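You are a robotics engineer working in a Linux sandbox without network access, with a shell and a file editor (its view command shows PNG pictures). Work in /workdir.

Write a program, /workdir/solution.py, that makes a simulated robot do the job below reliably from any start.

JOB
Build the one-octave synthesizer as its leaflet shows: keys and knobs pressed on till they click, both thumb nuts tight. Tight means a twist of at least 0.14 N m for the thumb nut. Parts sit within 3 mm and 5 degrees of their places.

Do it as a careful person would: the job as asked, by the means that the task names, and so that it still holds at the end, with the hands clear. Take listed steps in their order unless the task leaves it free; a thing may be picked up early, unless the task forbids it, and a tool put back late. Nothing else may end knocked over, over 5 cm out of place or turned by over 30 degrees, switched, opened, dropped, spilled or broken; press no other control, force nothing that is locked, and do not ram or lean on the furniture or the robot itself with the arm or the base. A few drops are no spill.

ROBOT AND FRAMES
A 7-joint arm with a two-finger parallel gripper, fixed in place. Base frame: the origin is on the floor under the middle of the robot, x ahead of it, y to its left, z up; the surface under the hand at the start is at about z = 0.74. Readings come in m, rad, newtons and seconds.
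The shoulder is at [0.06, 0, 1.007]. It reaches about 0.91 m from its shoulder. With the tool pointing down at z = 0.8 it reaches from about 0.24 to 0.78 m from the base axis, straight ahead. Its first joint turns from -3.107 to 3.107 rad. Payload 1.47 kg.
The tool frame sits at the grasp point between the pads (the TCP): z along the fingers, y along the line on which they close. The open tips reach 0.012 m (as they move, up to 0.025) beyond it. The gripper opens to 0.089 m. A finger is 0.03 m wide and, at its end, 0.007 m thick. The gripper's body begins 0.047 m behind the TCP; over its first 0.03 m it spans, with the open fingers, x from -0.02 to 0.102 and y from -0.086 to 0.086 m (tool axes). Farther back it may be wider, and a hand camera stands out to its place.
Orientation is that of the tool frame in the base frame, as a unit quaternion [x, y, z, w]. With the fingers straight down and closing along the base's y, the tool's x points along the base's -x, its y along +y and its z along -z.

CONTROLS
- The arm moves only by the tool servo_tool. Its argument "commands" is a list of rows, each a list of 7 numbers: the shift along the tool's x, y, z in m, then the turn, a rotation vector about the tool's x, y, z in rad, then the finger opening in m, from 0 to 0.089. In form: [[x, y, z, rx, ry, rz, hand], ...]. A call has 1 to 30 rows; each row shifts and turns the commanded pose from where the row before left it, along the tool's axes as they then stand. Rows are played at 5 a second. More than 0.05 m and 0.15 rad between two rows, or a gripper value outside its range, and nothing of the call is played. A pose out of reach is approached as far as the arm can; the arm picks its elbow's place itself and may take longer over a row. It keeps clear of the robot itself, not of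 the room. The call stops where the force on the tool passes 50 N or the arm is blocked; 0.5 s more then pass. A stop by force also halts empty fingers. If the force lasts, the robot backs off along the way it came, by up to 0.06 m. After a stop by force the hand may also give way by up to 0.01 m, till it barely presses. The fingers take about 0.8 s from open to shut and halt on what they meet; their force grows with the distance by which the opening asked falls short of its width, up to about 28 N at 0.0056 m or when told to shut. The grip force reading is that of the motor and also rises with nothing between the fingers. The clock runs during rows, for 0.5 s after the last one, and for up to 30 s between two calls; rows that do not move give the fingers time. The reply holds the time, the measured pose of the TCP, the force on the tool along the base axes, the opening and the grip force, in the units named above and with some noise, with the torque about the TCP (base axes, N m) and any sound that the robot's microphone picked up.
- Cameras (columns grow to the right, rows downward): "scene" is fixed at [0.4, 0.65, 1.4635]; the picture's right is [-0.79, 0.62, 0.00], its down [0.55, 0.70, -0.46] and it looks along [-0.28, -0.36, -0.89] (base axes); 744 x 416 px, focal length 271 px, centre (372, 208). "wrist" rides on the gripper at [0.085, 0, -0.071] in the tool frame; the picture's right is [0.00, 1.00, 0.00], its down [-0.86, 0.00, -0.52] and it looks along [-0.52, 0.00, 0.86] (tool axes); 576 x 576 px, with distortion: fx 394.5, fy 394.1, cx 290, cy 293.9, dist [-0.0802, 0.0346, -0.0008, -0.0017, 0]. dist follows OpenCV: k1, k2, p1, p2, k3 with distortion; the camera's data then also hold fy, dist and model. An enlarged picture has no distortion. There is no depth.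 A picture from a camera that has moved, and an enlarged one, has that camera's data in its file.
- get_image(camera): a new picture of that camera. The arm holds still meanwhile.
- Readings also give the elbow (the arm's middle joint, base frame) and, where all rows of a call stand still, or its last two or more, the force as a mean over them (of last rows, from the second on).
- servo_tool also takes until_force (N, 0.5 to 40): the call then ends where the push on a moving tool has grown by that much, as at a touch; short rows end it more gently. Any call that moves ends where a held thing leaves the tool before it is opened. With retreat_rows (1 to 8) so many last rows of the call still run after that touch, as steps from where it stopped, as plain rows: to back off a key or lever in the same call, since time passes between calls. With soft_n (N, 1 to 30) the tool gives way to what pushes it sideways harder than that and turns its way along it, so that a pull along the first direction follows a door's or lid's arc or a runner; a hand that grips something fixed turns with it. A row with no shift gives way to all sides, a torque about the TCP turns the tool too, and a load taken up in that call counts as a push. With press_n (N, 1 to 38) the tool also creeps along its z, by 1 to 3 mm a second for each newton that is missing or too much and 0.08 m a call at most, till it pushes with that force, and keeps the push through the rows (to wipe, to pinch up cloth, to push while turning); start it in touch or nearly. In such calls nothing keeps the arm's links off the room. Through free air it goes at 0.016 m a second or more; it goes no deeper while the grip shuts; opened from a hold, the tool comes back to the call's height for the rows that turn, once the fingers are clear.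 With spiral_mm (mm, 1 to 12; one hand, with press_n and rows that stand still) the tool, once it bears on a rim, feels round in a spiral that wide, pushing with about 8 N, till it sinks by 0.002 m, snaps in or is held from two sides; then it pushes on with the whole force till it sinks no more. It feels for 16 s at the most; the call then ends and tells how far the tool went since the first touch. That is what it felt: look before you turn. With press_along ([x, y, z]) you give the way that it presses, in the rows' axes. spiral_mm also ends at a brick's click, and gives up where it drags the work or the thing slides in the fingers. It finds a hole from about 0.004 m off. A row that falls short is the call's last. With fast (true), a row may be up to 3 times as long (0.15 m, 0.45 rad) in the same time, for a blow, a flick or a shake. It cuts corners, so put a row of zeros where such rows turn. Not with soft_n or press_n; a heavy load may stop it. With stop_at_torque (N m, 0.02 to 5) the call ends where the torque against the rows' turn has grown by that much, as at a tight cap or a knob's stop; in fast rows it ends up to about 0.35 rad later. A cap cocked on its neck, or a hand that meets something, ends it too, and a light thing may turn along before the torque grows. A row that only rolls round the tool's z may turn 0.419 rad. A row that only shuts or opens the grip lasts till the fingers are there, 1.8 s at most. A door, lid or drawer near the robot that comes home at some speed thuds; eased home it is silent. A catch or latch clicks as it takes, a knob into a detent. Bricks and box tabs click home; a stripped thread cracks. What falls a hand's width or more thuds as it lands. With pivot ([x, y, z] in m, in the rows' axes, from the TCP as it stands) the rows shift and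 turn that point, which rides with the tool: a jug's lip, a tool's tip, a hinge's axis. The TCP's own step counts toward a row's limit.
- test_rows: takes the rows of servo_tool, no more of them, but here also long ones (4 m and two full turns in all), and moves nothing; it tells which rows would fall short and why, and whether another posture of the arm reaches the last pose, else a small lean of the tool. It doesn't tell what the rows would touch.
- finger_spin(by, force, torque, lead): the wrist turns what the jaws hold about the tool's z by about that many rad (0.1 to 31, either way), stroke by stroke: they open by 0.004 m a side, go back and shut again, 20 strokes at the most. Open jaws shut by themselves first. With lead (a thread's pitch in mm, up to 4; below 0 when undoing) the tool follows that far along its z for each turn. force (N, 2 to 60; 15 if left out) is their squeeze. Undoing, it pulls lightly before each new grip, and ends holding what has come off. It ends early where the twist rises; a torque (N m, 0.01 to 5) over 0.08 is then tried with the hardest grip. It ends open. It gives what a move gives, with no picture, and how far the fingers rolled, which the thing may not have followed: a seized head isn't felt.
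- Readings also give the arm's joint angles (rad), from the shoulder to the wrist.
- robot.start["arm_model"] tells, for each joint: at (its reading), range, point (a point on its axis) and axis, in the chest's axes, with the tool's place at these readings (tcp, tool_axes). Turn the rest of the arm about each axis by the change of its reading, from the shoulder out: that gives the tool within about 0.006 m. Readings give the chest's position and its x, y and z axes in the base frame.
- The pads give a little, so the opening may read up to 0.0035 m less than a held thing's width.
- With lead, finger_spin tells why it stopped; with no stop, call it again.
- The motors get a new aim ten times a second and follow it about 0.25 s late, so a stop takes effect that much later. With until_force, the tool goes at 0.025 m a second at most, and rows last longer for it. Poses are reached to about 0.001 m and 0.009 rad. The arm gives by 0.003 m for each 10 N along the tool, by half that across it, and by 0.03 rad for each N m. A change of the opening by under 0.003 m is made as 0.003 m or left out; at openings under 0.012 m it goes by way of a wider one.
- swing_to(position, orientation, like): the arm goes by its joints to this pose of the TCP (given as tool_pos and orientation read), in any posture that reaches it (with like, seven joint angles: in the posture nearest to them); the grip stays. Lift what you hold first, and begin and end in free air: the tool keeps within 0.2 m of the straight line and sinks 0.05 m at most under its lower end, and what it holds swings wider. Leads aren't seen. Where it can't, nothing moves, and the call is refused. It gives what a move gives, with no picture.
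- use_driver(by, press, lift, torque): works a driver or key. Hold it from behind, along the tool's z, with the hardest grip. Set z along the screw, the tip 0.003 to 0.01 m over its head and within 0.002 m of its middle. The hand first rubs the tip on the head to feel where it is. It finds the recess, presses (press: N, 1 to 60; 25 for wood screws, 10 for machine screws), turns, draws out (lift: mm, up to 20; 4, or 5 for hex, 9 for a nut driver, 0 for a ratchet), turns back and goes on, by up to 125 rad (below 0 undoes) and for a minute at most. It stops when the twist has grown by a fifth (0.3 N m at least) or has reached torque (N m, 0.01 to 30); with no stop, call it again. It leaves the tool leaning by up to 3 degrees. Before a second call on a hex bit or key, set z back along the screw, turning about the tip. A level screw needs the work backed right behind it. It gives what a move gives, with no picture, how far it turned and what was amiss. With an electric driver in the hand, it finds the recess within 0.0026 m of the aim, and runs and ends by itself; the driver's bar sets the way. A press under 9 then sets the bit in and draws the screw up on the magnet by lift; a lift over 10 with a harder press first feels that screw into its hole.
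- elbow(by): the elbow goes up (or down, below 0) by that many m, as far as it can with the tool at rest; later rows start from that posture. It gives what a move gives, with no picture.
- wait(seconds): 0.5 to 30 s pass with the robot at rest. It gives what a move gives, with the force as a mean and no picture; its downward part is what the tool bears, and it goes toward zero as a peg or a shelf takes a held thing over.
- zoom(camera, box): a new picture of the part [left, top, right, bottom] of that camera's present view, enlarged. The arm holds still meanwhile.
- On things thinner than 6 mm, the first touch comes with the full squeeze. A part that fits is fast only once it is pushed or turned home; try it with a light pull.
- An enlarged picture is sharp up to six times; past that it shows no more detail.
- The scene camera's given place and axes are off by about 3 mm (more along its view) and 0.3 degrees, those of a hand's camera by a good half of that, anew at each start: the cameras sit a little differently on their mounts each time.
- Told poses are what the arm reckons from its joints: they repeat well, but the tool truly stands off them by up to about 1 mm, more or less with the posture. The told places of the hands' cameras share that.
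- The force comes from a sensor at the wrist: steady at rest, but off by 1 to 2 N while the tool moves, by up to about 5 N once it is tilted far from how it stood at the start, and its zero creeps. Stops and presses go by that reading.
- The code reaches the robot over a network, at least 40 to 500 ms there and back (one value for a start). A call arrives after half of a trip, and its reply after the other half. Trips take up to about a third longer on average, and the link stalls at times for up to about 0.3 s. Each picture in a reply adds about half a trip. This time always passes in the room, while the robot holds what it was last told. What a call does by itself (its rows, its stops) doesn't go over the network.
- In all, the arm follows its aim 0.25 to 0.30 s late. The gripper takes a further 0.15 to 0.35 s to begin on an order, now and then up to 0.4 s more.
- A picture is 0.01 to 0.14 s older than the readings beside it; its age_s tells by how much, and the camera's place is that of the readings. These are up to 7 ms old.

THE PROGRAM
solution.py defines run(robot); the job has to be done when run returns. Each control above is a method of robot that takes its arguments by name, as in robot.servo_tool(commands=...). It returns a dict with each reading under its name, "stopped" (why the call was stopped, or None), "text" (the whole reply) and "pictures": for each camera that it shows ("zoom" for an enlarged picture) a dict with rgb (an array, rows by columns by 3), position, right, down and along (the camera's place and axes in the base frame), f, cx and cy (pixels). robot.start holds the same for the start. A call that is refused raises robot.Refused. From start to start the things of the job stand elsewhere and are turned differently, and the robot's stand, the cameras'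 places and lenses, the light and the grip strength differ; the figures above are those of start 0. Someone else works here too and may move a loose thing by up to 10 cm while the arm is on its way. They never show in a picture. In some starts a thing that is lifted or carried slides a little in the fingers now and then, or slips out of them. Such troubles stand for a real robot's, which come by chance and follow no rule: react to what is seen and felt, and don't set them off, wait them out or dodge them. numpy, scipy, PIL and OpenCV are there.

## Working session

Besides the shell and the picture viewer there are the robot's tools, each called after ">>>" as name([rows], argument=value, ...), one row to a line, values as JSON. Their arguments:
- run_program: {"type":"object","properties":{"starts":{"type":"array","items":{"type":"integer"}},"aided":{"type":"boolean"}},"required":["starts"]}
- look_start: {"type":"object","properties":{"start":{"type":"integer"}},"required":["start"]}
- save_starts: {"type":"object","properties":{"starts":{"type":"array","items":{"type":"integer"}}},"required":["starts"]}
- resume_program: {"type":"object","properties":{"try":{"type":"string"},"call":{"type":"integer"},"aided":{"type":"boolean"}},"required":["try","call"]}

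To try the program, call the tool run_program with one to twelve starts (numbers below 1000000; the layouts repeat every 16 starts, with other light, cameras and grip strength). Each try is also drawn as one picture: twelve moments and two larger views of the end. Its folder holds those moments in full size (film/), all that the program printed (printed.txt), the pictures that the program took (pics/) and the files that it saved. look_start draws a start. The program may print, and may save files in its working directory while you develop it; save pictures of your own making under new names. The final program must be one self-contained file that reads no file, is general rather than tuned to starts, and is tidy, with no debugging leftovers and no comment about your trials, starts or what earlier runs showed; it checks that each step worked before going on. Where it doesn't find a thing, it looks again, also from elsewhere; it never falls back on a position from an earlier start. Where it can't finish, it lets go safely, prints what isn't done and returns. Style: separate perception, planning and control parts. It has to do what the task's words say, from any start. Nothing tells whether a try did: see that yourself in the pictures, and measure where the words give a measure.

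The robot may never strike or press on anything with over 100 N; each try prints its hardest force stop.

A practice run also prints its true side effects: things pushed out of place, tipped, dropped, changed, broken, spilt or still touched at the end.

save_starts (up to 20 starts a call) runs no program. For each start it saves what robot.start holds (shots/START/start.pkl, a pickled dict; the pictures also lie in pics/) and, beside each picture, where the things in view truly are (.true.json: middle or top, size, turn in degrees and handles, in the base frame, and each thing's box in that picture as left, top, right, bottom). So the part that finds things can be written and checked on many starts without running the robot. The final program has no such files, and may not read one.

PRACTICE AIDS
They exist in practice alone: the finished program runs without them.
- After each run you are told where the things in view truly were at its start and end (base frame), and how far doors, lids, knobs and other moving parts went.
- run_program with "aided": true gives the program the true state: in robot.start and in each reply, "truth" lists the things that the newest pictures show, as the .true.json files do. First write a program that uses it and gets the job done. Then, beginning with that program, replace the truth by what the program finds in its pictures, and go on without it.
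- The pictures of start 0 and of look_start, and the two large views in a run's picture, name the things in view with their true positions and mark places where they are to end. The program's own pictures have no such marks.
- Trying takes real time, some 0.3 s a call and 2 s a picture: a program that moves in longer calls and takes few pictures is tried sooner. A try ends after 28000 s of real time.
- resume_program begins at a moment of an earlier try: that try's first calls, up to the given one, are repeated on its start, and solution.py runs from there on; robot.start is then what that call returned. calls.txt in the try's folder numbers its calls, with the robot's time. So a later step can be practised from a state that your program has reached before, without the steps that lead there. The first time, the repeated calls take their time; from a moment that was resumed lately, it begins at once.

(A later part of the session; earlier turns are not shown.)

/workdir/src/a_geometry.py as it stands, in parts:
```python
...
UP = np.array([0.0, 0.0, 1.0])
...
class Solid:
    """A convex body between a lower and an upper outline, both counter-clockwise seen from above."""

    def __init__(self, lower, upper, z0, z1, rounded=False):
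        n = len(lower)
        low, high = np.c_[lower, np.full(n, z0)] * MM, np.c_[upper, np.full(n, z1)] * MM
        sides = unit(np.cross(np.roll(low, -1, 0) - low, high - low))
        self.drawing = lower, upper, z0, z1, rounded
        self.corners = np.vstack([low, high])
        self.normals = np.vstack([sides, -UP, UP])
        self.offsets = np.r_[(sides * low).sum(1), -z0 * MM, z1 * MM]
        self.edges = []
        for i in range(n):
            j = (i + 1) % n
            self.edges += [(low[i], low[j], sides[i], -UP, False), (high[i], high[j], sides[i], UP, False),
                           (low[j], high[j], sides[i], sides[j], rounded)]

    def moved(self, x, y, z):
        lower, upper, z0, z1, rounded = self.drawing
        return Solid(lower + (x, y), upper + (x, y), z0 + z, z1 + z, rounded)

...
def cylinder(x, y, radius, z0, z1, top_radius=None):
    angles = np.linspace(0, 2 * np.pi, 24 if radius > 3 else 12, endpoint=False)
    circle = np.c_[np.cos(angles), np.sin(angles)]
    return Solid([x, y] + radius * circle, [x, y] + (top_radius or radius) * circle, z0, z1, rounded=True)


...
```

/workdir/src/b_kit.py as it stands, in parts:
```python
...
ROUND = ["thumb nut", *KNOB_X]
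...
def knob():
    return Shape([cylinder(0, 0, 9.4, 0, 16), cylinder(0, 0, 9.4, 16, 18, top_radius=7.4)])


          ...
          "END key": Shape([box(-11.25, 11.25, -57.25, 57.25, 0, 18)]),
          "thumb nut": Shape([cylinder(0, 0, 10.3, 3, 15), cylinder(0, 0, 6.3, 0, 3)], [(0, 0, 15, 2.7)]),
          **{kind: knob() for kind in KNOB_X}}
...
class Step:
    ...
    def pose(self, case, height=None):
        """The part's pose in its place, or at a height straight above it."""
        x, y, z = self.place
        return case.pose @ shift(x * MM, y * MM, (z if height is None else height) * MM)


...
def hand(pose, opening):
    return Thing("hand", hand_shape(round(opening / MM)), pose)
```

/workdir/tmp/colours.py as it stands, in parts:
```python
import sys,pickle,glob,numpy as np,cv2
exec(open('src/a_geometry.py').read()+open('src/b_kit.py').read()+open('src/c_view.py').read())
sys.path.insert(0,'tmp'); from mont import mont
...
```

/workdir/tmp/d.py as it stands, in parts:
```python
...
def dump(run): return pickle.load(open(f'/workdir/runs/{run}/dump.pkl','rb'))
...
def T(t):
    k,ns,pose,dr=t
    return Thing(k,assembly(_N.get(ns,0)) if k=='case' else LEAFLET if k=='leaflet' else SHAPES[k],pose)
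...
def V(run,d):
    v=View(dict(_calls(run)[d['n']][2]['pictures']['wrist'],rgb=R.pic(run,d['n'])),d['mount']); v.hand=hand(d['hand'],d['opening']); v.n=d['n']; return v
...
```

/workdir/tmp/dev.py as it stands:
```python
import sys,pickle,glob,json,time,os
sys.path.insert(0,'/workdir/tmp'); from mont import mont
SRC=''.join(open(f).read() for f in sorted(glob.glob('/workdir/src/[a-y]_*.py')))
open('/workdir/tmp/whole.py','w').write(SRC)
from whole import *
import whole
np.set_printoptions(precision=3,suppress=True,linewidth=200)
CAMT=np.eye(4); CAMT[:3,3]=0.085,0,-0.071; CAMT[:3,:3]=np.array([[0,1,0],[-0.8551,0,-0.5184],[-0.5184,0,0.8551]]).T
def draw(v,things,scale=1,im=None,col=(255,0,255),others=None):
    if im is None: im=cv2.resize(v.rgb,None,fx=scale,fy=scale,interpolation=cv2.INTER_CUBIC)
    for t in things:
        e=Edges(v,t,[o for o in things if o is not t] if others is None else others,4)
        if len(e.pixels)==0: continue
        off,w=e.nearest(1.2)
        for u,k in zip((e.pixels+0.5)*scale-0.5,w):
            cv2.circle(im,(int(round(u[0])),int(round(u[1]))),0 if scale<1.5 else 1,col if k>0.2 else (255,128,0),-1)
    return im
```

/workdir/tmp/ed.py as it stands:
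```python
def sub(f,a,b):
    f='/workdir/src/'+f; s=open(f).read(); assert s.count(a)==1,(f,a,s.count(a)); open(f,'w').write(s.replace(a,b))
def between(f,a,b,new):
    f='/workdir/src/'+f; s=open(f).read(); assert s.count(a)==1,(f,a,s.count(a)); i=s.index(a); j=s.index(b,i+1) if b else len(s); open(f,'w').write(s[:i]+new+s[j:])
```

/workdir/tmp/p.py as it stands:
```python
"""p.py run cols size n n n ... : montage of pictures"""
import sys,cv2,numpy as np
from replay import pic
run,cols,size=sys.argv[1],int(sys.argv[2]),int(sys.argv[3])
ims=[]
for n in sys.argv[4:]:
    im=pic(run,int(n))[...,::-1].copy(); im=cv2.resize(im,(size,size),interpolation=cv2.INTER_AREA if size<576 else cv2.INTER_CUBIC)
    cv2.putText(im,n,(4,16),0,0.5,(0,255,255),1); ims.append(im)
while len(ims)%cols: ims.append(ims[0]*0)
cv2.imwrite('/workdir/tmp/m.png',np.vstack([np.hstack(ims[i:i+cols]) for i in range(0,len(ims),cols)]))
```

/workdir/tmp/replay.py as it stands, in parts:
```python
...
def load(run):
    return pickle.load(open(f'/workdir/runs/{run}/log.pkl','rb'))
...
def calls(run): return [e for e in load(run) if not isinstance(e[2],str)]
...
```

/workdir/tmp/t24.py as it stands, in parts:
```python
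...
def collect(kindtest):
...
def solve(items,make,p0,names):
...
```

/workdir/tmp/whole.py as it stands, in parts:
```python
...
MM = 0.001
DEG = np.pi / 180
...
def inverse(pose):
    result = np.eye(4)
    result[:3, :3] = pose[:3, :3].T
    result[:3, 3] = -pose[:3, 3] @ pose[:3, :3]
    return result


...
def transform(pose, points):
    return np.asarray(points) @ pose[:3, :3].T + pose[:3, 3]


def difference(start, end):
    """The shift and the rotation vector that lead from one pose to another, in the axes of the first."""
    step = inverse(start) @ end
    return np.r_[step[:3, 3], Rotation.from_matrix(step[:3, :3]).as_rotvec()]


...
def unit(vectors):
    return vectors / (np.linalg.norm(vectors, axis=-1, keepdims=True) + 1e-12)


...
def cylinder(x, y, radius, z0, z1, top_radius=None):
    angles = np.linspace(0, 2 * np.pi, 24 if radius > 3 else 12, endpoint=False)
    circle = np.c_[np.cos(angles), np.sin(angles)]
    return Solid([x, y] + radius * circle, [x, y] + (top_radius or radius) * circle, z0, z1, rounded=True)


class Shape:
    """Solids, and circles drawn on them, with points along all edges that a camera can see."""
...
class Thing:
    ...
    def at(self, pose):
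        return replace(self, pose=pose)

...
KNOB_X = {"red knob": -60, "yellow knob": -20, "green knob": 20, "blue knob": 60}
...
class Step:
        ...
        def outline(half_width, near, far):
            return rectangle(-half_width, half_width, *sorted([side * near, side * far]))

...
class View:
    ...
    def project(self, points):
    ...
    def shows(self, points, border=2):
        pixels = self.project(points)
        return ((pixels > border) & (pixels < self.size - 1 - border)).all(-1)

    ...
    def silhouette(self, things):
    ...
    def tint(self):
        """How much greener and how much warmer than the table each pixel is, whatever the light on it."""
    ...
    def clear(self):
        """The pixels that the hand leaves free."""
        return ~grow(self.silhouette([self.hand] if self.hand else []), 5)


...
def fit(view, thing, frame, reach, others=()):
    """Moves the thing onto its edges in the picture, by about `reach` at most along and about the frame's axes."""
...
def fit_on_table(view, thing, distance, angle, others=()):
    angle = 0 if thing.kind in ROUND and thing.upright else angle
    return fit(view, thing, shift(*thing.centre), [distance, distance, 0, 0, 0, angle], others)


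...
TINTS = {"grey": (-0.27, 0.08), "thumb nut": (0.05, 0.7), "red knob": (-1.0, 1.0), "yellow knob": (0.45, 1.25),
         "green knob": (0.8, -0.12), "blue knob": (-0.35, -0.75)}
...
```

View /workdir/tmp/m.png

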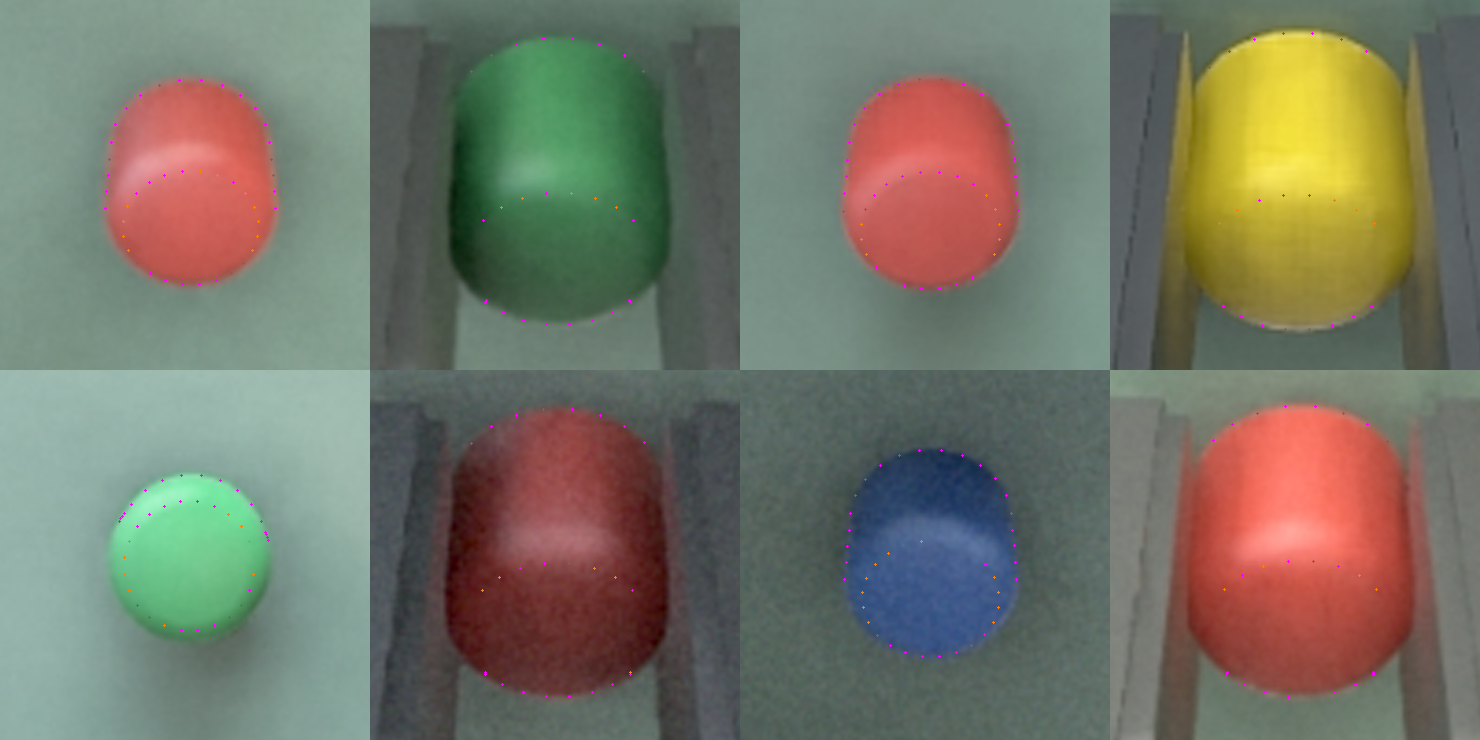

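```bash
cd /workdir; python3 - <<'E'
import sys; sys.path.insert(0,'tmp')
from ed import *
sub('b_kit.py','Shape([cylinder(0, 0, 10.3, 3, 15), cylinder(0, 0, 6.3, 0, 3)], [(0, 0, 15, 2.7)])','Shape([cylinder(0, 0, 10.5, 4, 15), cylinder(0, 0, 6.3, 0, 4)], [(0, 0, 15, 2.8)])')
sub('b_kit.py','Shape([cylinder(0, 0, 9.4, 0, 16), cylinder(0, 0, 9.4, 16, 18, top_radius=7.4)])','Shape([cylinder(0, 0, 9.55, 0, 15.4), cylinder(0, 0, 9.55, 15.4, 17.8, top_radius=7.5)])')
E
cat > tmp/t25.py <<'E'
from d import *
import collections
S=collections.defaultdict(list)
for run in sorted(os.listdir('runs')):
    if run[:3] not in('018','019'): continue
    D=dump(run); L=R.calls(run); k=9
    for i,d in enumerate(D):
        if d['thing'][0] not in ROUND if 'thing' in d else True: continue
        if d['who']=='gripped':
            v=V(run,d['view']); r=fit_on_table(v,T(d['out']),0.002,0); held=r.thing.at(inverse(v.hand.pose)@r.thing.pose); k=0; old=inverse(v.hand.pose)@d['out'][2]
            S[held.kind[-3:],'grip shift'].append(np.r_[(held.pose[:3,3]-old[:3,3])*1000,r.support])
        if d['who']=='see_held' and np.any(d['reach']) and k<2:
            k+=1; v=V(run,d['view']); tool=v.hand.pose; th=held.at(tool@held.pose); oth=[T(o) for o in d['others']]
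            a=fit(v,th,d['frame'],np.zeros(6),oth); b=fit(v,th,d['frame'],d['reach'],oth); e=difference(d['frame'],b.thing.pose@inverse(th.pose)@d['frame'])
            S[held.kind[-3:],'held'].append(np.r_[a.support,b.support,e[:3]*1000,e[4]/DEG])
for k,x in S.items(): print(k,len(x),np.mean(x,0),np.std(x,0), np.mean([y[1]>y[0]+0.1 for y in x]))
E
python3 tmp/t25.py; grep -h -A1 "DEV at .* knob" runs/018*/out.txt runs/019*/out.txt | grep DEV | awk '{u=$NF; print (u<54?"ok ":"BAD"), $0}' | sort -s -k1,1 | cut -c1-90 | awk '{print}' | (head -36; echo ...; tail -12)
```

```text
('nut', 'grip shift') 30 [ 0.173  0.008 -0.     0.98 ] [0.045 0.027 0.    0.042] 0.0
('nut', 'held') 60 [ 0.959  0.967  0.529  0.007 -0.619 -0.392] [0.037 0.032 0.2   0.013 0.208 0.134] 0.0
('nob', 'grip shift') 45 [-0.179  0.006 -0.008  0.81 ] [0.089 0.089 0.018 0.066] 0.8444444444444444
('nob', 'held') 76 [ 0.735  0.847 -0.001  0.015 -0.091 -2.789] [0.079 0.047 0.425 0.098 0.517 0.893] 0.5526315789473685
BAD     DEV at blue knob [-0.   1.1 10.3] [ 0.2 -0.  89.9] under 58.3
BAD     DEV at blue knob [-0.1  0.8 10.3] [ 0.2 -0.  89.9] under 58.3
BAD     DEV at blue knob [-0.1  2.1 10.7] [ 0.2  0.  89.9] under 58.8
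BAD     DEV at red knob [-0.4  1.  10.5] [ 0.3  0.  90.1] under 58.5
BAD     DEV at red knob [-0.5  0.9 10.4] [ 0.3  0.  90.1] under 58.4
BAD     DEV at red knob [-0.7  2.4 10.4] [ 0.4  0.1 90.1] under 58.4
BAD     DEV at yellow knob [ 0.1 -0.6  9.8] [-0.5  0.9 90.2] under 57.9
BAD     DEV at red knob [-0.5  1.  11.4] [  1.   -1.8 120.1] under 59.7
BAD     DEV at red knob [-0.2  0.9 11. ] [ -0.1   0.1 120.3] under 59.1
BAD     DEV at red knob [-0.1  2.3 11.3] [ -0.   -0.  120.2] under 59.3
BAD     DEV at green knob [-0.3  1.  11.9] [ -0.1   0.2 120.1] under 59.9
BAD     DEV at red knob [-0.2  0.3 10.6] [ 0.1 -0.  60. ] under 58.6
BAD     DEV at red knob [-0.6  0.5 10.6] [ 0.2  0.  59.9] under 58.7
BAD     DEV at red knob [-0.3  2.5 10.6] [ 0.4  0.  59.9] under 58.6
BAD     DEV at red knob [-0.3  0.5 10.6] [ 0.1 -0.  59.8] under 58.6
BAD     DEV at red knob [ 0.2  1.  10.4] [ 0.4  0.  59.9] under 58.5
BAD     DEV at red knob [-1.1  1.1 10.6] [ 0.4 -0.1 59.9] under 58.7
BAD     DEV at red knob [-0.4  1.3 10.2] [-0.1  0.2 59.9] under 58.2
BAD     DEV at red knob [-0.3  1.2 10.1] [-0.1  0.2 60.1] under 58.1
BAD     DEV at red knob [-0.   2.  10.1] [ 0.1  0.1 60.1] under 58.2
BAD     DEV at red knob [-0.2  0.2  9.8] [ 0.2  0.1 60.2] under 57.9
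BAD     DEV at red knob [0.3 0.9 9.8] [ 0.3  0.  60.3] under 57.9
BAD     DEV at red knob [-1.2  1.4  9.9] [ 0.3  0.  60.3] under 58.0
BAD     DEV at red knob [-0.4  1.3 10.4] [ 0.8 -0.3 59.8] under 58.6
BAD     DEV at red knob [-0.3  0.5 10.4] [-0.   0.2 59.8] under 58.4
BAD     DEV at red knob [-0.5  2.  10. ] [-0.   0.2 59.7] under 58.1
BAD     DEV at yellow knob [-0.2  0.2 11.2] [ 0.2 -0.2 90.1] under 59.3
BAD     DEV at yellow knob [-0.   0.7 11.2] [ 0.2 -0.3 90.1] under 59.3
BAD     DEV at yellow knob [ 0.3  1.7 11.1] [ 0.2 -0.2 90. ] under 59.2
BAD     DEV at blue knob [ 0.1  0.2 11.1] [-0.   0.1 60.1] under 59.1
BAD     DEV at blue knob [-0.1  0.7 11.1] [ 0.1  0.  59.8] under 59.1
BAD     DEV at blue knob [-0.3  1.9 11.4] [ 0.2 -0.1 59.8] under 59.4
ok      DEV at red knob [-0.5 -0.8  3. ] [-2.4  1.4 60. ] under 51.4
ok      DEV at yellow knob [-0.5 -0.7  1.6] [-0.1  0.3 30. ] under 49.7
ok      DEV at green knob [-0.5 -0.5  1.4] [ 0.   0.2 90. ] under 49.5
ok      DEV at blue knob [-0.3 -0.8  1.8] [ 0.1 -0.3 89.8] under 49.8
...
```

```bash
cd /workdir; sed -n '634,641p' runs/019_start42/calls.txt | cut -c1-160; cat > solution.py <<'E'
import numpy as np
def run(robot):
    def show(r): print(r['t'],np.round(np.array(r['tool_pos'])*1000-(0,0,740.2),1),r['ft_force'],r['width'],r['stopped'],r.get('heard')); return r
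    show(robot.start)
    r=show(robot.servo_tool(commands=[[0]*7]*2,press_n=8,spiral_mm=2.5)); print(r['text'][:600]); print([k for k in r])
    show(robot.wait(seconds=0.5))
    show(robot.servo_tool(commands=[[0,0,-0.003,0,0,0,0],[0]*7]))
    show(robot.servo_tool(commands=[[0,0,-0.003,0,0,0,0],[0]*7]))
    show(robot.servo_tool(commands=[[0,0,0,0,0,0,0.031]]))
E
```

```text
634 1025.3 s servo_tool
635 1027.6 s servo_tool
636 1029.4 s wait
637 1031.0 s servo_tool
638 1032.8 s wait
639 1034.3 s servo_tool
640 1036.1 s wait
641 1037.5 s wait
```

>>> resume_program(try="019_start42", call=636, aided=true)

```text
start 42: the program ran to its end; ended at 1031 s after 5 calls; force stops 0; side effects: none; picture: runs/020_start42/film.png
truly, at the start (base frame, m): knob panel middle [0.659, 0.104, 0.746], turned 68.0 degrees; black piano key middle [0.471, 0.432, 0.746], turned 83.0 degrees; black piano key middle [0.691, -0.031, 0.746], turned 138.0 degrees; black piano key middle [0.791, -0.017, 0.746], turned 158.0 degrees; black piano key middle [0.736, -0.113, 0.746], turned 134.0 degrees; black piano key middle [0.555, -0.089, 0.746], turned 63.0 degrees; white cf piano key middle [0.357, 0.419, 0.749], turned -42.0 degrees; white dga piano key middle [0.253, 0.416, 0.749], turned -36.0 degrees; white eb piano key middle [0.241, 0.273, 0.749], turned 63.0 degrees; white cf piano key middle [0.287, 0.661, 0.749], turned -45.0 degrees; white dga piano key middle [0.406, 0.649, 0.749], turned -27.0 degrees; white dga piano key middle [0.227, 0.545, 0.749], turned 3.0 degrees; white eb piano key middle [0.142, 0.458, 0.749], turned -10.0 degrees; white end piano key middle [0.404, 0.524, 0.749], turned -135.0 degrees; thumb nut middle [0.337, 0.19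, 0.747], turned -58.0 degrees; thumb nut middle [0.5, 0.006, 0.747], turned -88.0 degrees
truly, at the end (base frame, m): knob panel middle [0.496, 0.297, 0.781], turned -45.0 degrees; black piano key middle [0.497, 0.233, 0.77], turned -44.0 degrees; black piano key middle [0.43, 0.299, 0.77], turned -44.0 degrees; black piano key middle [0.464, 0.266, 0.77], turned -44.0 degrees; black piano key middle [0.48, 0.249, 0.77], turned -45.0 degrees; white cf piano key middle [0.39, 0.309, 0.765], turned -45.0 degrees; white dga piano key middle [0.407, 0.292, 0.765], turned -45.0 degrees; white eb piano key middle [0.423, 0.275, 0.765], turned -45.0 degrees; white cf piano key middle [0.44, 0.259, 0.765], turned -45.0 degrees; white dga piano key middle [0.473, 0.226, 0.765], turned -45.0 degrees; white dga piano key middle [0.457, 0.242, 0.765], turned -45.0 degrees; white eb piano key middle [0.49, 0.209, 0.765], turned -45.0 degrees; white end piano key middle [0.507, 0.193, 0.765], turned -45.0 degrees; thumb nut middle [0.424, 0.377, 0.799], turned -42.0 degrees; thumb nut middle [0.5, 0.006, 0.747], turned -88.0 degrees; yellow knob middle [0.609, 0.299, 0.749], turned 171.0 degrees
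1018.4 [426.3 376.8  87.6] [-0.4, -0.2, -0.1] 0.0209 None None
1025.6 [422.8 375.7  80.9] [0.3, 0.5, -0.2] 0.0209 stopped in row 2: it sank and bears again, or is held from two sides; the commanded pose is now the measured one None
t: 1025.6
tool_pos: [0.4228, 0.3757, 0.8211]
orientation: [0.927, 0.375, 0.024, -0.009]
ft_force: [0.3, 0.5, -0.2]
mean force: [-0.46, -0.51, 7.06]
moment: [0.05, -0.06, 0.0]
width: 0.0209
grip_force: 27.9
joint angles: [0.77, 0.339, 0.035, 2.068, -0.024, 0.684, 0.051]
elbow: [0.1641, 0.1037, 1.2659]
joints allow a turn about the tool's z of: [3.665, -3.665]
the tool went since the first touch: [-0.0038, -0.0013, -0.0066]
chest position: [0.0, -0.0001, 1.0072]
chest axes: [[1.0, 0.0, 0.0], [0.0, 1.0, 0.0], [0.0, 0.0, 1.0]]
stopped in row 2: it sank and bears again, or is held from two sides; t
['stopped', 'text', 't', 'tool_pos', 'orientation', 'ft_force', 'mean force', 'moment', 'width', 'grip_force', 'joint angles', 'elbow', "joints allow a turn about the tool's z of", 'the tool went since the first touch', 'chest position', 'chest axes', 'stopped in row 2', 'truth', 'pictures']
1026.9 [422.8 375.7  80.9] [-0.2, 0.2, 0.2] 0.0209 None None
1028.2 [422.9 375.6  83.8] [-0.1, -0.2, -0.3] 0.0209 None None
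1029.5 [422.8 375.6  86.9] [-0.4, 0.3, 0.0] 0.0209 None None
1031.0 [422.9 375.6  86.8] [-0.6, 0.2, 0.3] 0.0308 None None
```

```bash
cd /workdir
python3 - <<'E'
import sys; sys.path.insert(0,'tmp')
from ed import *
sub('a_geometry.py','''seen from above."""

    def __init__(self, lower, upper, z0, z1, rounded=False):''','''seen from above.

    Its upright edges may be `rounded` and its top edges `domed`; such edges only show where they are its outline.
    """

    def __init__(self, lower, upper, z0, z1, rounded=False, domed=False):''')
sub('a_geometry.py','self.drawing = lower, upper, z0, z1, rounded','self.drawing = lower, upper, z0, z1, rounded, domed')
sub('a_geometry.py','(high[i], high[j], sides[i], UP, False)','(high[i], high[j], sides[i], UP, domed)')
sub('a_geometry.py','''z0, z1, rounded = self.drawing
        return Solid(lower + (x, y), upper + (x, y), z0 + z, z1 + z, rounded)''','''z0, z1, *finish = self.drawing
        return Solid(lower + (x, y), upper + (x, y), z0 + z, z1 + z, *finish)''')
sub('a_geometry.py','z0, z1, rounded=True)','z0, z1, True, bool(top_radius))')
E
cat > tmp/t26.py <<'E'
exec(open('/workdir/tmp/t24.py').read().split('nuts=collect')[0])
knobs=collect(lambda k:'knob' in k)
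solve(knobs,lambda p:Shape([cylinder(0,0,p[0],0,15.4),cylinder(0,0,p[0],15.4,p[1],top_radius=p[2])],spacing=4),[9.55,17.8,7.5],'R z1 r'.split())
E
python3 tmp/t26.py; python3 tmp/t25.py; grep -h -o '"name": "[a-z]* knob"[^}]*' shots/*/pics/*.true.json shots/*/*.true.json 2>/dev/null| head -2; python3 - <<'E'
import json,glob
for f in glob.glob('/workdir/shots/*/**/*.true.json',recursive=True)[:40]:
    j=json.load(open(f)); L=j if isinstance(j,list) else [v for v in j.values() if isinstance(v,list)][0]
    k=[x for x in L if isinstance(x,dict) and x.get('name','').endswith('knob')]
    if k: print(k[0]); break
E
```

```text
{'R': np.float64(9.55), 'z1': np.float64(17.8), 'r': np.float64(7.5)} rms 0.29 sup 0.985 [0.026 0.384 0.391]
{'R': np.float64(9.62), 'z1': np.float64(17.45), 'r': np.float64(7.56)} rms 0.241 sup 0.999 [0.026 0.93  1.007]
{'R': np.float64(9.62), 'z1': np.float64(17.38), 'r': np.float64(7.52)} rms 0.221 sup 0.997 [0.027 1.726 1.919]
{'R': np.float64(9.62), 'z1': np.float64(17.28), 'r': np.float64(7.55)} rms 0.192 sup 0.999 [0.027 2.784 3.153]
('nut', 'grip shift') 30 [ 0.173  0.008 -0.     0.98 ] [0.045 0.027 0.    0.042] 0.0
('nut', 'held') 60 [ 0.959  0.967  0.529  0.007 -0.619 -0.392] [0.037 0.032 0.2   0.013 0.208 0.134] 0.0
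('nob', 'grip shift') 45 [-0.169  0.011 -0.006  0.968] [0.105 0.111 0.019 0.065] 0.8
('nob', 'held') 76 [ 0.948  0.975 -0.253  0.012  0.188 -1.499] [0.078 0.049 0.195 0.082 0.339 1.975] 0.13157894736842105
```

```bash
cd /workdir; python3 - <<'E'
import sys; sys.path.insert(0,'tmp')
from ed import *
sub('b_kit.py','Shape([cylinder(0, 0, 9.55, 0, 15.4), cylinder(0, 0, 9.55, 15.4, 17.8, top_radius=7.5)])','Shape([cylinder(0, 0, 9.6, 0, 15.4), cylinder(0, 0, 9.6, 15.4, 17.8, top_radius=7.0)])')
E
python3 tmp/t25.py;  grep -n -E "^  (pick|recover|take_stock|survey|put_down|lower)|^[a-z]" runs/019_start39/out.txt | sed -n '/#474/,$p' | cut -c1-120 | head -40
```

```text
('nut', 'grip shift') 30 [ 0.173  0.008 -0.     0.98 ] [0.045 0.027 0.    0.042] 0.0
('nut', 'held') 60 [ 0.959  0.967  0.529  0.007 -0.619 -0.392] [0.037 0.032 0.2   0.013 0.208 0.134] 0.0
('nob', 'grip shift') 45 [-0.305  0.017 -0.009  0.988] [0.103 0.126 0.026 0.058] 0.9333333333333333
('nob', 'held') 76 [ 0.984  0.997 -0.064  0.013 -0.105  0.631] [0.046 0.013 0.313 0.056 0.491 1.199] 0.039473684210526314
203:  lower_into_place #474 white key 5 (G)
205:white key 5 (G): the DGA key slipped out of the fingers
206:  recover #477  
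207:  take_stock #481 
209:  pick #481 <DGA key [368.1 469.4 749.2] up[0. 0. 1.] y-87.6> <w22.5 o39 c0.00 k0>
212:  lower_into_place #491 white key 5 (G)
224:white key 5 (G): the white key 5 (G) stands too high
225:  recover #508  
226:  take_stock #512 
228:  pick #512 <DGA key [374.1 726.5 749.2] up[0. 0. 1.] y58.1> <w22.5 o39 c2.51 k0>
231:  put_down #522 
232:  pick #530 <DGA key [394.3 557.6 749.2] up[0. 0. 1.] y50.0> <w22.5 o39 c0.00 k0>
235:  lower_into_place #540 white key 5 (G)
293:white key 5 (G): the white key 5 (G) doesn't go on
294:  recover #626  
295:  put_down #626 
297:  pick #633 <DGA key [394.3 557.6 749.2] up[0. 0. 1.] y50.0> <w22.5 o39 c0.00 k0>
300:  lower_into_place #643 white key 5 (G)
358:white key 5 (G): the white key 5 (G) doesn't go on
359:  recover #728  
360:  put_down #728 
361:  pick #734 <DGA key [394.3 557.6 749.2] up[0. 0. 1.] y50.0> <w22.5 o39 c0.00 k0>
364:  lower_into_place #744 white key 5 (G)
422:white key 5 (G): the white key 5 (G) doesn't go on
423:  recover #829  
424:  put_down #829 
425:  pick #835 <DGA key [394.3 557.6 749.2] up[0. 0. 1.] y50.0> <w22.5 o39 c0.00 k0>
428:  lower_into_place #845 white key 5 (G)
486:white key 5 (G): the white key 5 (G) doesn't go on
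487:  recover #929  
488:  put_down #929 
489:  pick #935 <DGA key [394.3 557.6 749.2] up[0. 0. 1.] y50.0> <w22.5 o39 c0.00 k0>
492:  lower_into_place #945 white key 5 (G)
494:white key 5 (G): the DGA key slipped out of the fingers
495:  recover #949  
496:  take_stock #953 
498:  survey #953  
499:  take_stock #971 
501:  survey #971  
502:  take_stock #990 
```

```bash
cd /workdir; sed -n '210,224p' runs/019_start39/out.txt | cut -c1-130; cd tmp; python3 p.py 019_start39 3 480 481 485 490 503 512 953
```

```text
    fit #485 inspect DGA key s0.68 mm[3.7 0.6 0. ] deg[0.  0.  3.4]
    fit #490 gripped DGA key s0.42 mm[ 1.3 -0.2  0. ] deg[0.  0.  1.3]
  lower_into_place #491 white key 5 (G)
    fit #495 see_held DGA key s0.41 mm[ 0.  0. -0.] deg[ 0. -0.  0.]
    fit #495 see_held DGA key s0.40 mm[-0.1 -0.   0.2] deg[-0.  -0.3 -0. ]
    fit #495 see_case case s0.76 mm[ 0.1 -0.1 -0.3] deg[ 0.  0. -0.]
    fit #498 see_held DGA key s0.46 mm[ 0. -0.  0.] deg[ 0. -0.  0.]
    fit #498 see_held DGA key s0.45 mm[ 0.1  0.  -0.4] deg[-0.   0.9  0. ]
    fit #498 see_case case s0.71 mm[-0.2 -0.   0.1] deg[0. 0. 0.]
    fit #502 see_held DGA key s0.49 mm[-0.  0. -0.] deg[ 0. -0. -0.]
    fit #502 see_held DGA key s0.56 mm[ 1.3 -0.  -0.7] deg[-0.  -0.9 -0. ]
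    DEV at DGA key [-0.4 -0.6  7.7] [ 0.   0.1 -0.1] under 23.8
  press_home #504 white key 5 (G) 
      #507 servo_tool t705.1 z71.1 F[-1.1, -0.7, 0.9] w0.0 stopped in row 4: the force on the tool chang 
white key 5 (G): the white key 5 (G) stands too high
```

View /workdir/tmp/m.png

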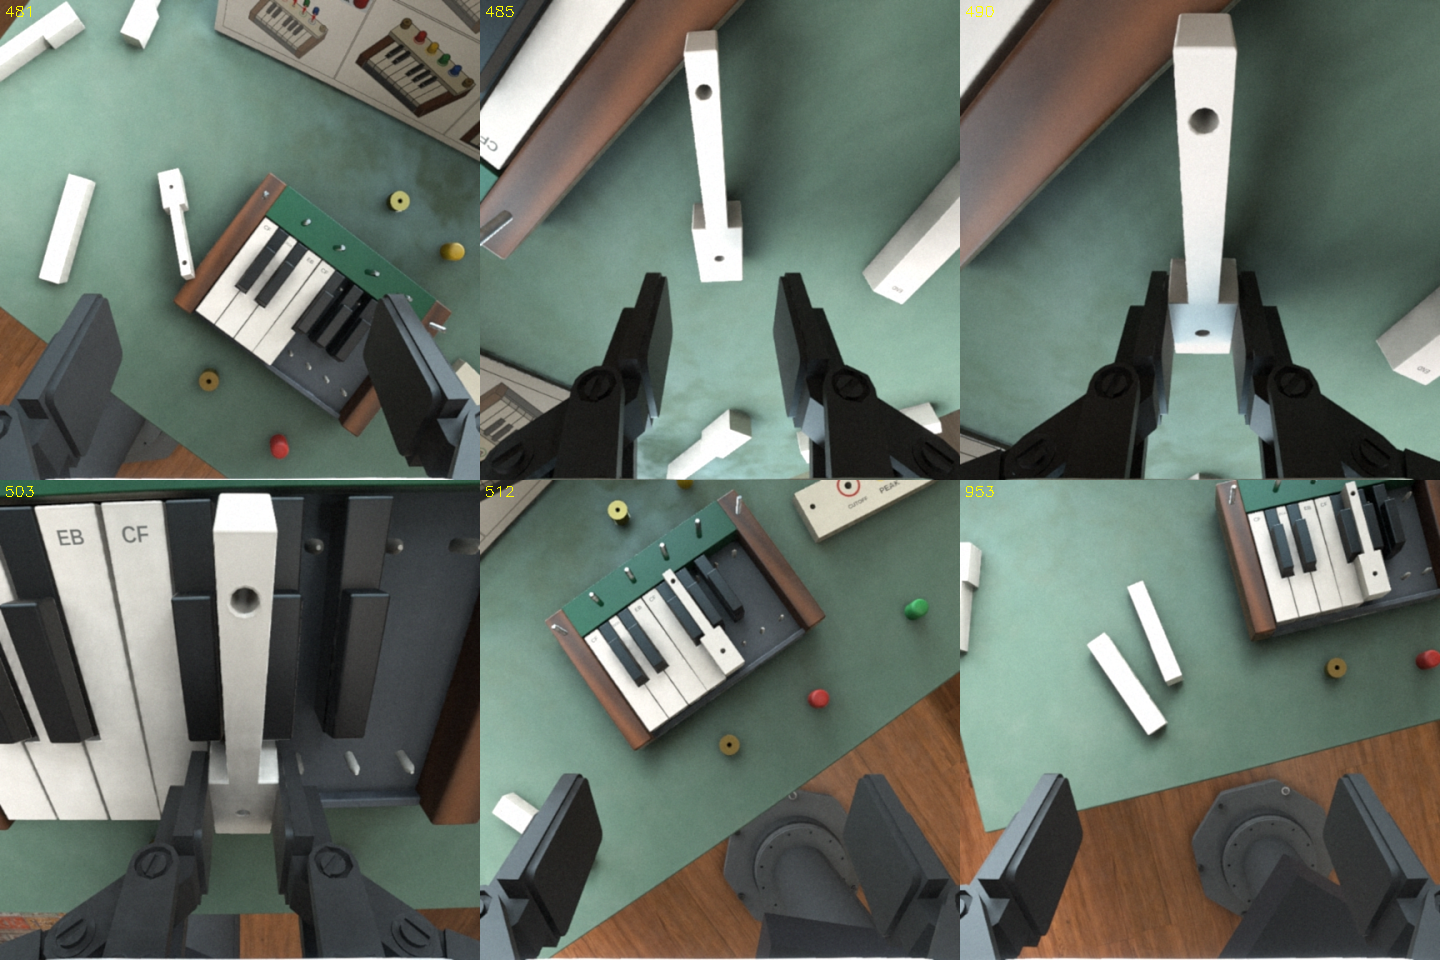

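```bash
cd /workdir; cat > tmp/t27.py <<'E'
from d import *
import re
for run in sys.argv[1:] or sorted(os.listdir('runs')):
    if not os.path.exists(f'runs/{run}/log.pkl') or not os.path.exists(f'runs/{run}/out.txt') or run<'017': continue
    txt=open(f'runs/{run}/out.txt').read()
    for m in re.finditer(r'the ([\w ]+) slipped.*\n.*#(\d+)',txt):
        L=R.calls(run); n=int(m[2]); print(run,m[1],n)
        g=max(i for i in range(n) if L[i][0]=='get_image')
        for i in range(g-1,n+1):
            r=L[i][2]
            if 'tool_pos' in r: print('    ',i,L[i][0],r['t'],np.round(np.array(r['tool_pos'])*1000-(0,0,740)),r['width'],(r['stopped'] or '')[:70],r.get('heard'))
        old=[t['centre'] for i in range(1,n) for t in L[i][2].get('truth') or []]; seen=set()
        for i in range(n,min(len(L),n+45)):
            for t in L[i][2].get('truth') or []:
                if np.linalg.norm(np.array(old)-t['centre'],axis=1).min()>0.003 and not seen: seen.add(1); print('   ->',i,t)
E
python3 tmp/t27.py
```

```text
017_start1 END key 663
     660 wait 885.4 [233. 368.  73.] 0.0223  None
     662 servo_tool 886.9 [233. 368. 134.] 0.0 stopped in row 3: the held thing left the tool; the commanded pose is  None
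     663 wait 888.4 [233. 368. 134.] 0.0  None
   -> 678 {'name': 'white end piano key', 'centre': [0.165, 0.395, 0.784], 'size': [0.022, 0.115, 0.018], 'yaw': -52.0, 'tilt': 0, 'foot_top_z': [0.775, 0.793]}
018_start33 DGA key 533
     529 wait 891.0 [309. 515.  38.] 0.0228  None
     531 servo_tool 892.9 [309. 514.  73.] 0.0228  None
     532 servo_tool 894.2 [309. 515. 109.] 0.0 stopped in row 2: the held thing left the tool; the commanded pose is  None
     533 wait 896.1 [309. 515. 109.] 0.0  None
   -> 547 {'name': 'white dga piano key', 'centre': [0.328, 0.545, 0.785], 'size': [0.022, 0.115, 0.018], 'yaw': -36.0, 'tilt': 0, 'foot_top_z': [0.776, 0.794]}
018_start33 EB key 579
     576 wait 966.8 [169. 570.  39.] 0.0224  None
     578 servo_tool 969.1 [169. 569.  74.] 0.0 stopped in row 2: the held thing left the tool; the commanded pose is  None
     579 wait 970.9 [169. 569.  73.] 0.0  None
   -> 593 {'name': 'white eb piano key', 'centre': [0.189, 0.584, 0.785], 'size': [0.022, 0.115, 0.018], 'yaw': -40.0, 'tilt': 0, 'foot_top_z': [0.776, 0.794]}
018_start40 black key 311
     306 wait 469.4 [375.  48.  40.] 0.012  None
     308 servo_tool 470.8 [375.  48.  76.] 0.012  None
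     309 servo_tool 472.0 [374.  48.  86.] 0.012  None
     310 swing_to 473.7 [408.  75.  97.] 0.0 the held thing left the tool; the commanded pose is now the measured o None
     311 wait 475.4 [408.  74.  96.] 0.0  None
   -> 325 {'name': 'black piano key', 'centre': [0.395, 0.062, 0.789], 'size': [0.012, 0.072, 0.028], 'yaw': 136.0, 'tilt': 0, 'foot_top_z': [0.775, 0.803]}
019_start39 DGA key 477
     472 wait 653.9 [394. 591.  38.] 0.0224  None
     474 servo_tool 655.2 [394. 590.  74.] 0.0224  None
     475 servo_tool 656.5 [394. 590. 108.] 0.0224  None
     476 swing_to 658.6 [444. 511. 117.] 0.0 the held thing left the tool; the commanded pose is now the measured o None
     477 wait 660.2 [442. 512. 116.] 0.0  None
   -> 491 {'name': 'white dga piano key', 'centre': [0.372, 0.471, 0.802], 'size': [0.022, 0.115, 0.018], 'yaw': 6.0, 'tilt': 161, 'foot_top_z': [0.775, 0.829]}
019_start39 DGA key 949
     943 wait 1212.2 [373. 533.  38.] 0.0224  None
     945 servo_tool 1213.5 [373. 533.  74.] 0.0224  None
     946 servo_tool 1214.6 [373. 533.  84.] 0.0224  None
     947 swing_to 1216.0 [313. 431.  83.] 0.0173  None
     948 swing_to 1216.6 [314. 431.  84.] 0.0 the held thing left the tool; the commanded pose is now the measured o None
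     949 wait 1218.2 [314. 431.  84.] 0.0  None
```

```bash
cd /workdir; for r in runs/01[89]_*; do echo $r $(grep label $r/out.txt | awk '{printf "%s:%.1f ", $2,$3}'); done; python3 - <<'E'
import sys; sys.path.insert(0,'tmp')
from d import *
import collections
S=collections.defaultdict(list)
for run in sorted(os.listdir('runs')):
    if run[:3] not in('018','019'): continue
    D=dump(run); L=R.calls(run)
    for d in D:
        if d['who'] in('inspect','gripped') and run!='019_start39': S[d['who'],d['thing'][0][-5:]].append(d['support'])
    # ring colours
    st=[d for d in D if d['who']=='stock'][0]; p=[T(t) for t in st['loose'] if t[0]=='panel'][0]
    vs=[V(run,x) for x in st['views']]; vs=[v for v in vs if v.shows(p.corners).all() and v.clear[v.silhouette([p])].all()]
    v=vs[0]; out=[]
    for x in KNOB_X.values():
        a=np.linspace(0,6.28,40); px=np.int32(np.round(v.project(transform(p.pose,np.c_[x+11.7*np.cos(a),9+11.7*np.sin(a),a*0+12]*MM))))
        t=v.tint[px[:,1],px[:,0]].mean(0)-TINTS['grey']; out.append(min(KNOB_X,key=lambda k:-unit(t)@unit(np.array(TINTS[k])-TINTS['grey']))[0])
    print(run,''.join(out),[(round(r['tool_pos'][2]*1000-740.2,1),(r['stopped'] or '')[:100]) for n,k,r in L if n=='finger_spin' and r['stopped']][:2])
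for k in sorted(S): print(k,len(S[k]),np.round(np.percentile(S[k],[0,5,25,50]),2))
E
```

```text
runs/018_start32 50:1.9 -50:30.9 50:31.7 -50:1.7
runs/018_start33 50:3.4 -50:12.2 50:33.6 -50:1.0
runs/018_start34 50:1.7 -50:25.3 50:28.2 -50:1.0
runs/018_start40 50:32.4 -50:2.2
runs/019_start35 50:34.8 -50:0.5
runs/019_start36
runs/019_start37
runs/019_start38 50:1.4 -50:31.9 50:28.0 -50:1.0
runs/019_start39
runs/019_start41
runs/019_start42 50:1.7 -50:24.5 50:22.5 -50:0.6
runs/019_start43
runs/019_start44 50:0.9 -50:0.9 50:0.9 -50:8.2 50:3.5 -50:1.4
runs/019_start45 50:1.2 -50:22.9 50:25.5 -50:1.7
runs/019_start46
runs/019_start47 50:35.7 -50:1.4
018_start32 rygb [(77.8, 'the twist at the wrist rose to the torque asked for'), (76.2, 'the twist at the wrist rose to the torque asked for')]
018_start33 rygb [(73.1, 'the twist at the wrist rose to the torque asked for'), (72.8, 'the twist at the wrist rose to the torque asked for')]
018_start34 rygb [(76.0, 'the twist at the wrist rose to the torque asked for'), (77.5, 'the twist at the wrist rose to the torque asked for')]
018_start40 rygb [(77.8, 'the twist at the wrist rose to the torque asked for'), (78.3, 'the twist at the wrist rose to the torque asked for')]
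019_start35 rygb [(77.1, 'the twist at the wrist rose to the torque asked for'), (77.3, 'it turns too hard, or the strokes slip, at about 0.19 N m')]
019_start36 rygb []
019_start37 rygb []
019_start38 rygb [(74.6, 'the twist at the wrist rose to the torque asked for'), (77.9, 'the twist at the wrist rose to the torque asked for')]
019_start39 rygb []
019_start41 rygb []
019_start42 rygb [(76.3, 'the twist at the wrist rose to the torque asked for'), (77.7, 'the twist at the wrist rose to the torque asked for')]
019_start43 rygb []
019_start44 rygb [(79.3, 'the twist at the wrist rose to the torque asked for'), (77.1, 'the twist at the wrist rose to the torque asked for')]
019_start45 rygb [(76.5, 'the twist at the wrist rose to the torque asked for'), (76.0, 'the twist at the wrist rose to the torque asked for')]
019_start46 rygb []
019_start47 rygb [(75.5, 'the twist at the wrist rose to the torque asked for'), (74.8, 'the twist at the wrist rose to the torque asked for')]
('gripped', ' knob') 45 [0.64 0.67 0.75 0.81]
('gripped', 'A key') 38 [0.86 0.87 0.9  0.92]
('gripped', 'B key') 23 [0.87 0.87 0.89 0.9 ]
('gripped', 'D key') 11 [0.79 0.83 0.88 0.9 ]
('gripped', 'F key') 27 [0.13 0.23 0.87 0.88]
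('gripped', 'b nut') 30 [0.81 0.81 0.84 0.87]
('gripped', 'k key') 132 [0.35 0.66 0.8  0.86]
('gripped', 'panel') 11 [0.52 0.52 0.66 0.78]
('inspect', ' knob') 45 [0.64 0.69 0.78 0.81]
('inspect', 'A key') 38 [0.89 0.91 0.95 0.97]
('inspect', 'B key') 24 [0.2  0.87 0.92 0.96]
('inspect', 'D key') 19 [0.87 0.91 0.92 0.92]
('inspect', 'F key') 25 [0.78 0.9  0.93 0.95]
('inspect', 'b nut') 30 [0.92 0.93 0.95 0.98]
('inspect', 'k key') 188 [0.74 0.82 0.9  0.95]
('inspect', 'panel') 11 [0.77 0.81 0.92 0.97]
```

```bash
cd /workdir; python3 - <<'E'
import sys; sys.path.insert(0,'tmp')
from d import *
for run in ('018_start33','019_start44','019_start35'):
    L=R.calls(run)
    for i,(n,k,r) in enumerate(L):
        if n=='finger_spin':
            if L[i-1][0]!=n: print(run,'from',round(L[i-1][2]['tool_pos'][2]*1000-740.2,1), [ (t['foot_top_z'],t['tilt']) for t in ([x for x in L[:i] if x[0]=='get_image'][-1][2]['truth']) if t['name']=='thumb nut'])
            print('   ',r['t'],round(r['tool_pos'][2]*1000-740.2,1),r['ft_force'],{a:b for a,b in r.items() if a not in L[i-1][2] and a not in('truth',) or 'roll' in a},(r['stopped'] or '')[:30])
E
grep -h -B3 -A3 "no free way" runs/01[89]*/out.txt | cut -c1-140
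```

```text
018_start33 from 81.9 [([0.74, 0.755], 0), ([0.792, 0.807], 0)]
    1290.9 77.3 [-0.7, 0.1, 1.5] {'mean force': [-0.67, 0.21, 1.47], 'fingers rolled': 19.024, 'strokes': 7} 
    1351.6 73.9 [-0.5, 0.4, 1.4] {'fingers rolled': 15.708} 
    1384.6 73.1 [-0.5, 0.4, 1.5] {'fingers rolled': 3.194} the twist at the wrist rose to
018_start33 from 82.0 [([0.792, 0.807], 0), ([0.787, 0.802], 0)]
    1510.2 76.7 [-0.7, 0.3, 1.3] {'mean force': [-0.57, 0.38, 0.62], 'fingers rolled': 19.373, 'strokes': 7} 
    1570.3 74.8 [-0.6, 0.1, 1.1] {'fingers rolled': 15.708} 
    1596.5 72.8 [-0.5, -0.1, 1.3] {'fingers rolled': 2.688} the twist at the wrist rose to
019_start44 from 80.9 [([0.74, 0.755], 0), ([0.792, 0.807], 0)]
    1052.8 79.4 [0.8, -1.1, 0.3] {'mean force': [0.78, -0.94, 0.29], 'fingers rolled': 18.326, 'strokes': 7} 
    1112.9 78.5 [1.1, -1.1, 0.3] {'fingers rolled': 16.232} 
    1147.4 79.3 [1.0, -1.3, 0.3] {'fingers rolled': 3.613} the twist at the wrist rose to
019_start44 from 81.0 [([0.792, 0.807], 0), ([0.787, 0.802], 0)]
    1297.1 79.0 [0.8, -1.0, 0.5] {'mean force': [0.62, -0.83, 0.4], 'fingers rolled': 18.675, 'strokes': 7} 
    1356.9 77.0 [0.8, -1.0, 0.4] {'fingers rolled': 15.708} 
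    1383.3 77.1 [1.1, -0.9, 0.5] {'fingers rolled': 3.316} the twist at the wrist rose to
019_start35 from 81.2 [([0.74, 0.755], 0), ([0.792, 0.807], 0)]
    1083.4 79.3 [0.3, 0.4, -0.1] {'mean force': [0.31, 0.25, -0.15], 'fingers rolled': 18.675, 'strokes': 7} 
    1143.5 77.4 [0.2, 0.4, -0.3] {'fingers rolled': 15.708} 
    1179.0 77.1 [0.3, 0.4, 0.2] {'fingers rolled': 4.084} the twist at the wrist rose to
019_start35 from 82.2 [([0.793, 0.808], 1), ([0.787, 0.802], 0)]
    1298.3 79.1 [0.6, 0.0, -0.1] {'mean force': [0.51, 0.07, -0.1], 'fingers rolled': 19.199, 'strokes': 7} 
    1359.0 77.6 [0.3, 0.0, 0.0] {'fingers rolled': 15.533} 
    1385.9 77.3 [0.5, 0.1, -0.3] {'fingers rolled': 2.443} it turns too hard, or the stro
    fit #219 gripped black key s0.71 mm[-0.2 -1.   0. ] deg[0.  0.  0.5]
  put_down #220 
  pick #226 <black key [650.6 271.4 746.2] up[1. 0. 0.] y-130.0> <w71.5 o88 c1.00 k0>
black key 4: no free way there
  recover #227  
  pick #227 <black key [650.6 271.4 746.2] up[1. 0. 0.] y-130.0> <w28.0 o44 c2.00 k0>
    fit #231 inspect black key s0.99 mm[ 0.8 -0.3  0. ] deg[ 0.  -0.  -0.7]
--
    fit #242 inspect black key s0.81 mm[ 0.6 -0.3  0. ] deg[-0.  -0.  -0.2]
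    fit #247 gripped black key s0.67 mm[ 0.  -0.6 -0. ] deg[-0.  -0.   0.2]
  put_down #248 
black key 4: no free way there
  recover #248  
  put_down #248 
  pick #254 <black key [ 526.9 -452.2  754.2] up[0. 0. 1.] y-30.0> <w12.0 o28 c0.00 k0>
--
    fit #292 gripped black key s0.91 mm[-0.3 -0.2  0. ] deg[-0.  -0.  -0.2]
  put_down #293 
  pick #299 <black key [ 411.1 -547.1  746.2] up[ 1. -0.  0.] y-90.0> <w71.5 o88 c1.00 k0>
black key 5: no free way there
  recover #300  
  pick #300 <black key [ 411.1 -547.1  746.2] up[ 1. -0.  0.] y-90.0> <w28.0 o44 c2.00 k0>
    fit #304 inspect black key s0.88 mm[0.2 0.8 0. ] deg[0.  0.  0.3]
--
    fit #155 inspect black key s0.86 mm[ 0.1  0.7 -0. ] deg[ 0.   0.  -0.2]
    fit #160 gripped black key s0.81 mm[ 0.1 -0.   0. ] deg[ 0.  -0.  -0.3]
  put_down #161 
black key 3: no free way there
  recover #161  
  put_down #161 
black key 3: no free way there
  recover #161  
  put_down #161 
  pick #167 <black key [649.7  22.1 754.2] up[0. 0. 1.] y130.0> <w12.0 o28 c0.00 k0>
--
    fit #223 gripped black key s0.98 mm[-0.2  0.3  0. ] deg[-0.  -0.  -0.3]
  put_down #224 
  pick #230 <black key [592.8 253.5 754.2] up[0. 0. 1.] y90.0> <w12.0 o28 c0.00 k0>
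black key 4: no free way there
  recover #231  
  pick #231 <black key [592.8 253.5 754.2] up[0. 0. 1.] y90.0> <w71.5 o88 c2.00 k0>
    fit #235 inspect black key s0.98 mm[ 2.4 -0.6  0. ] deg[ 0.   0.  -0.4]
```

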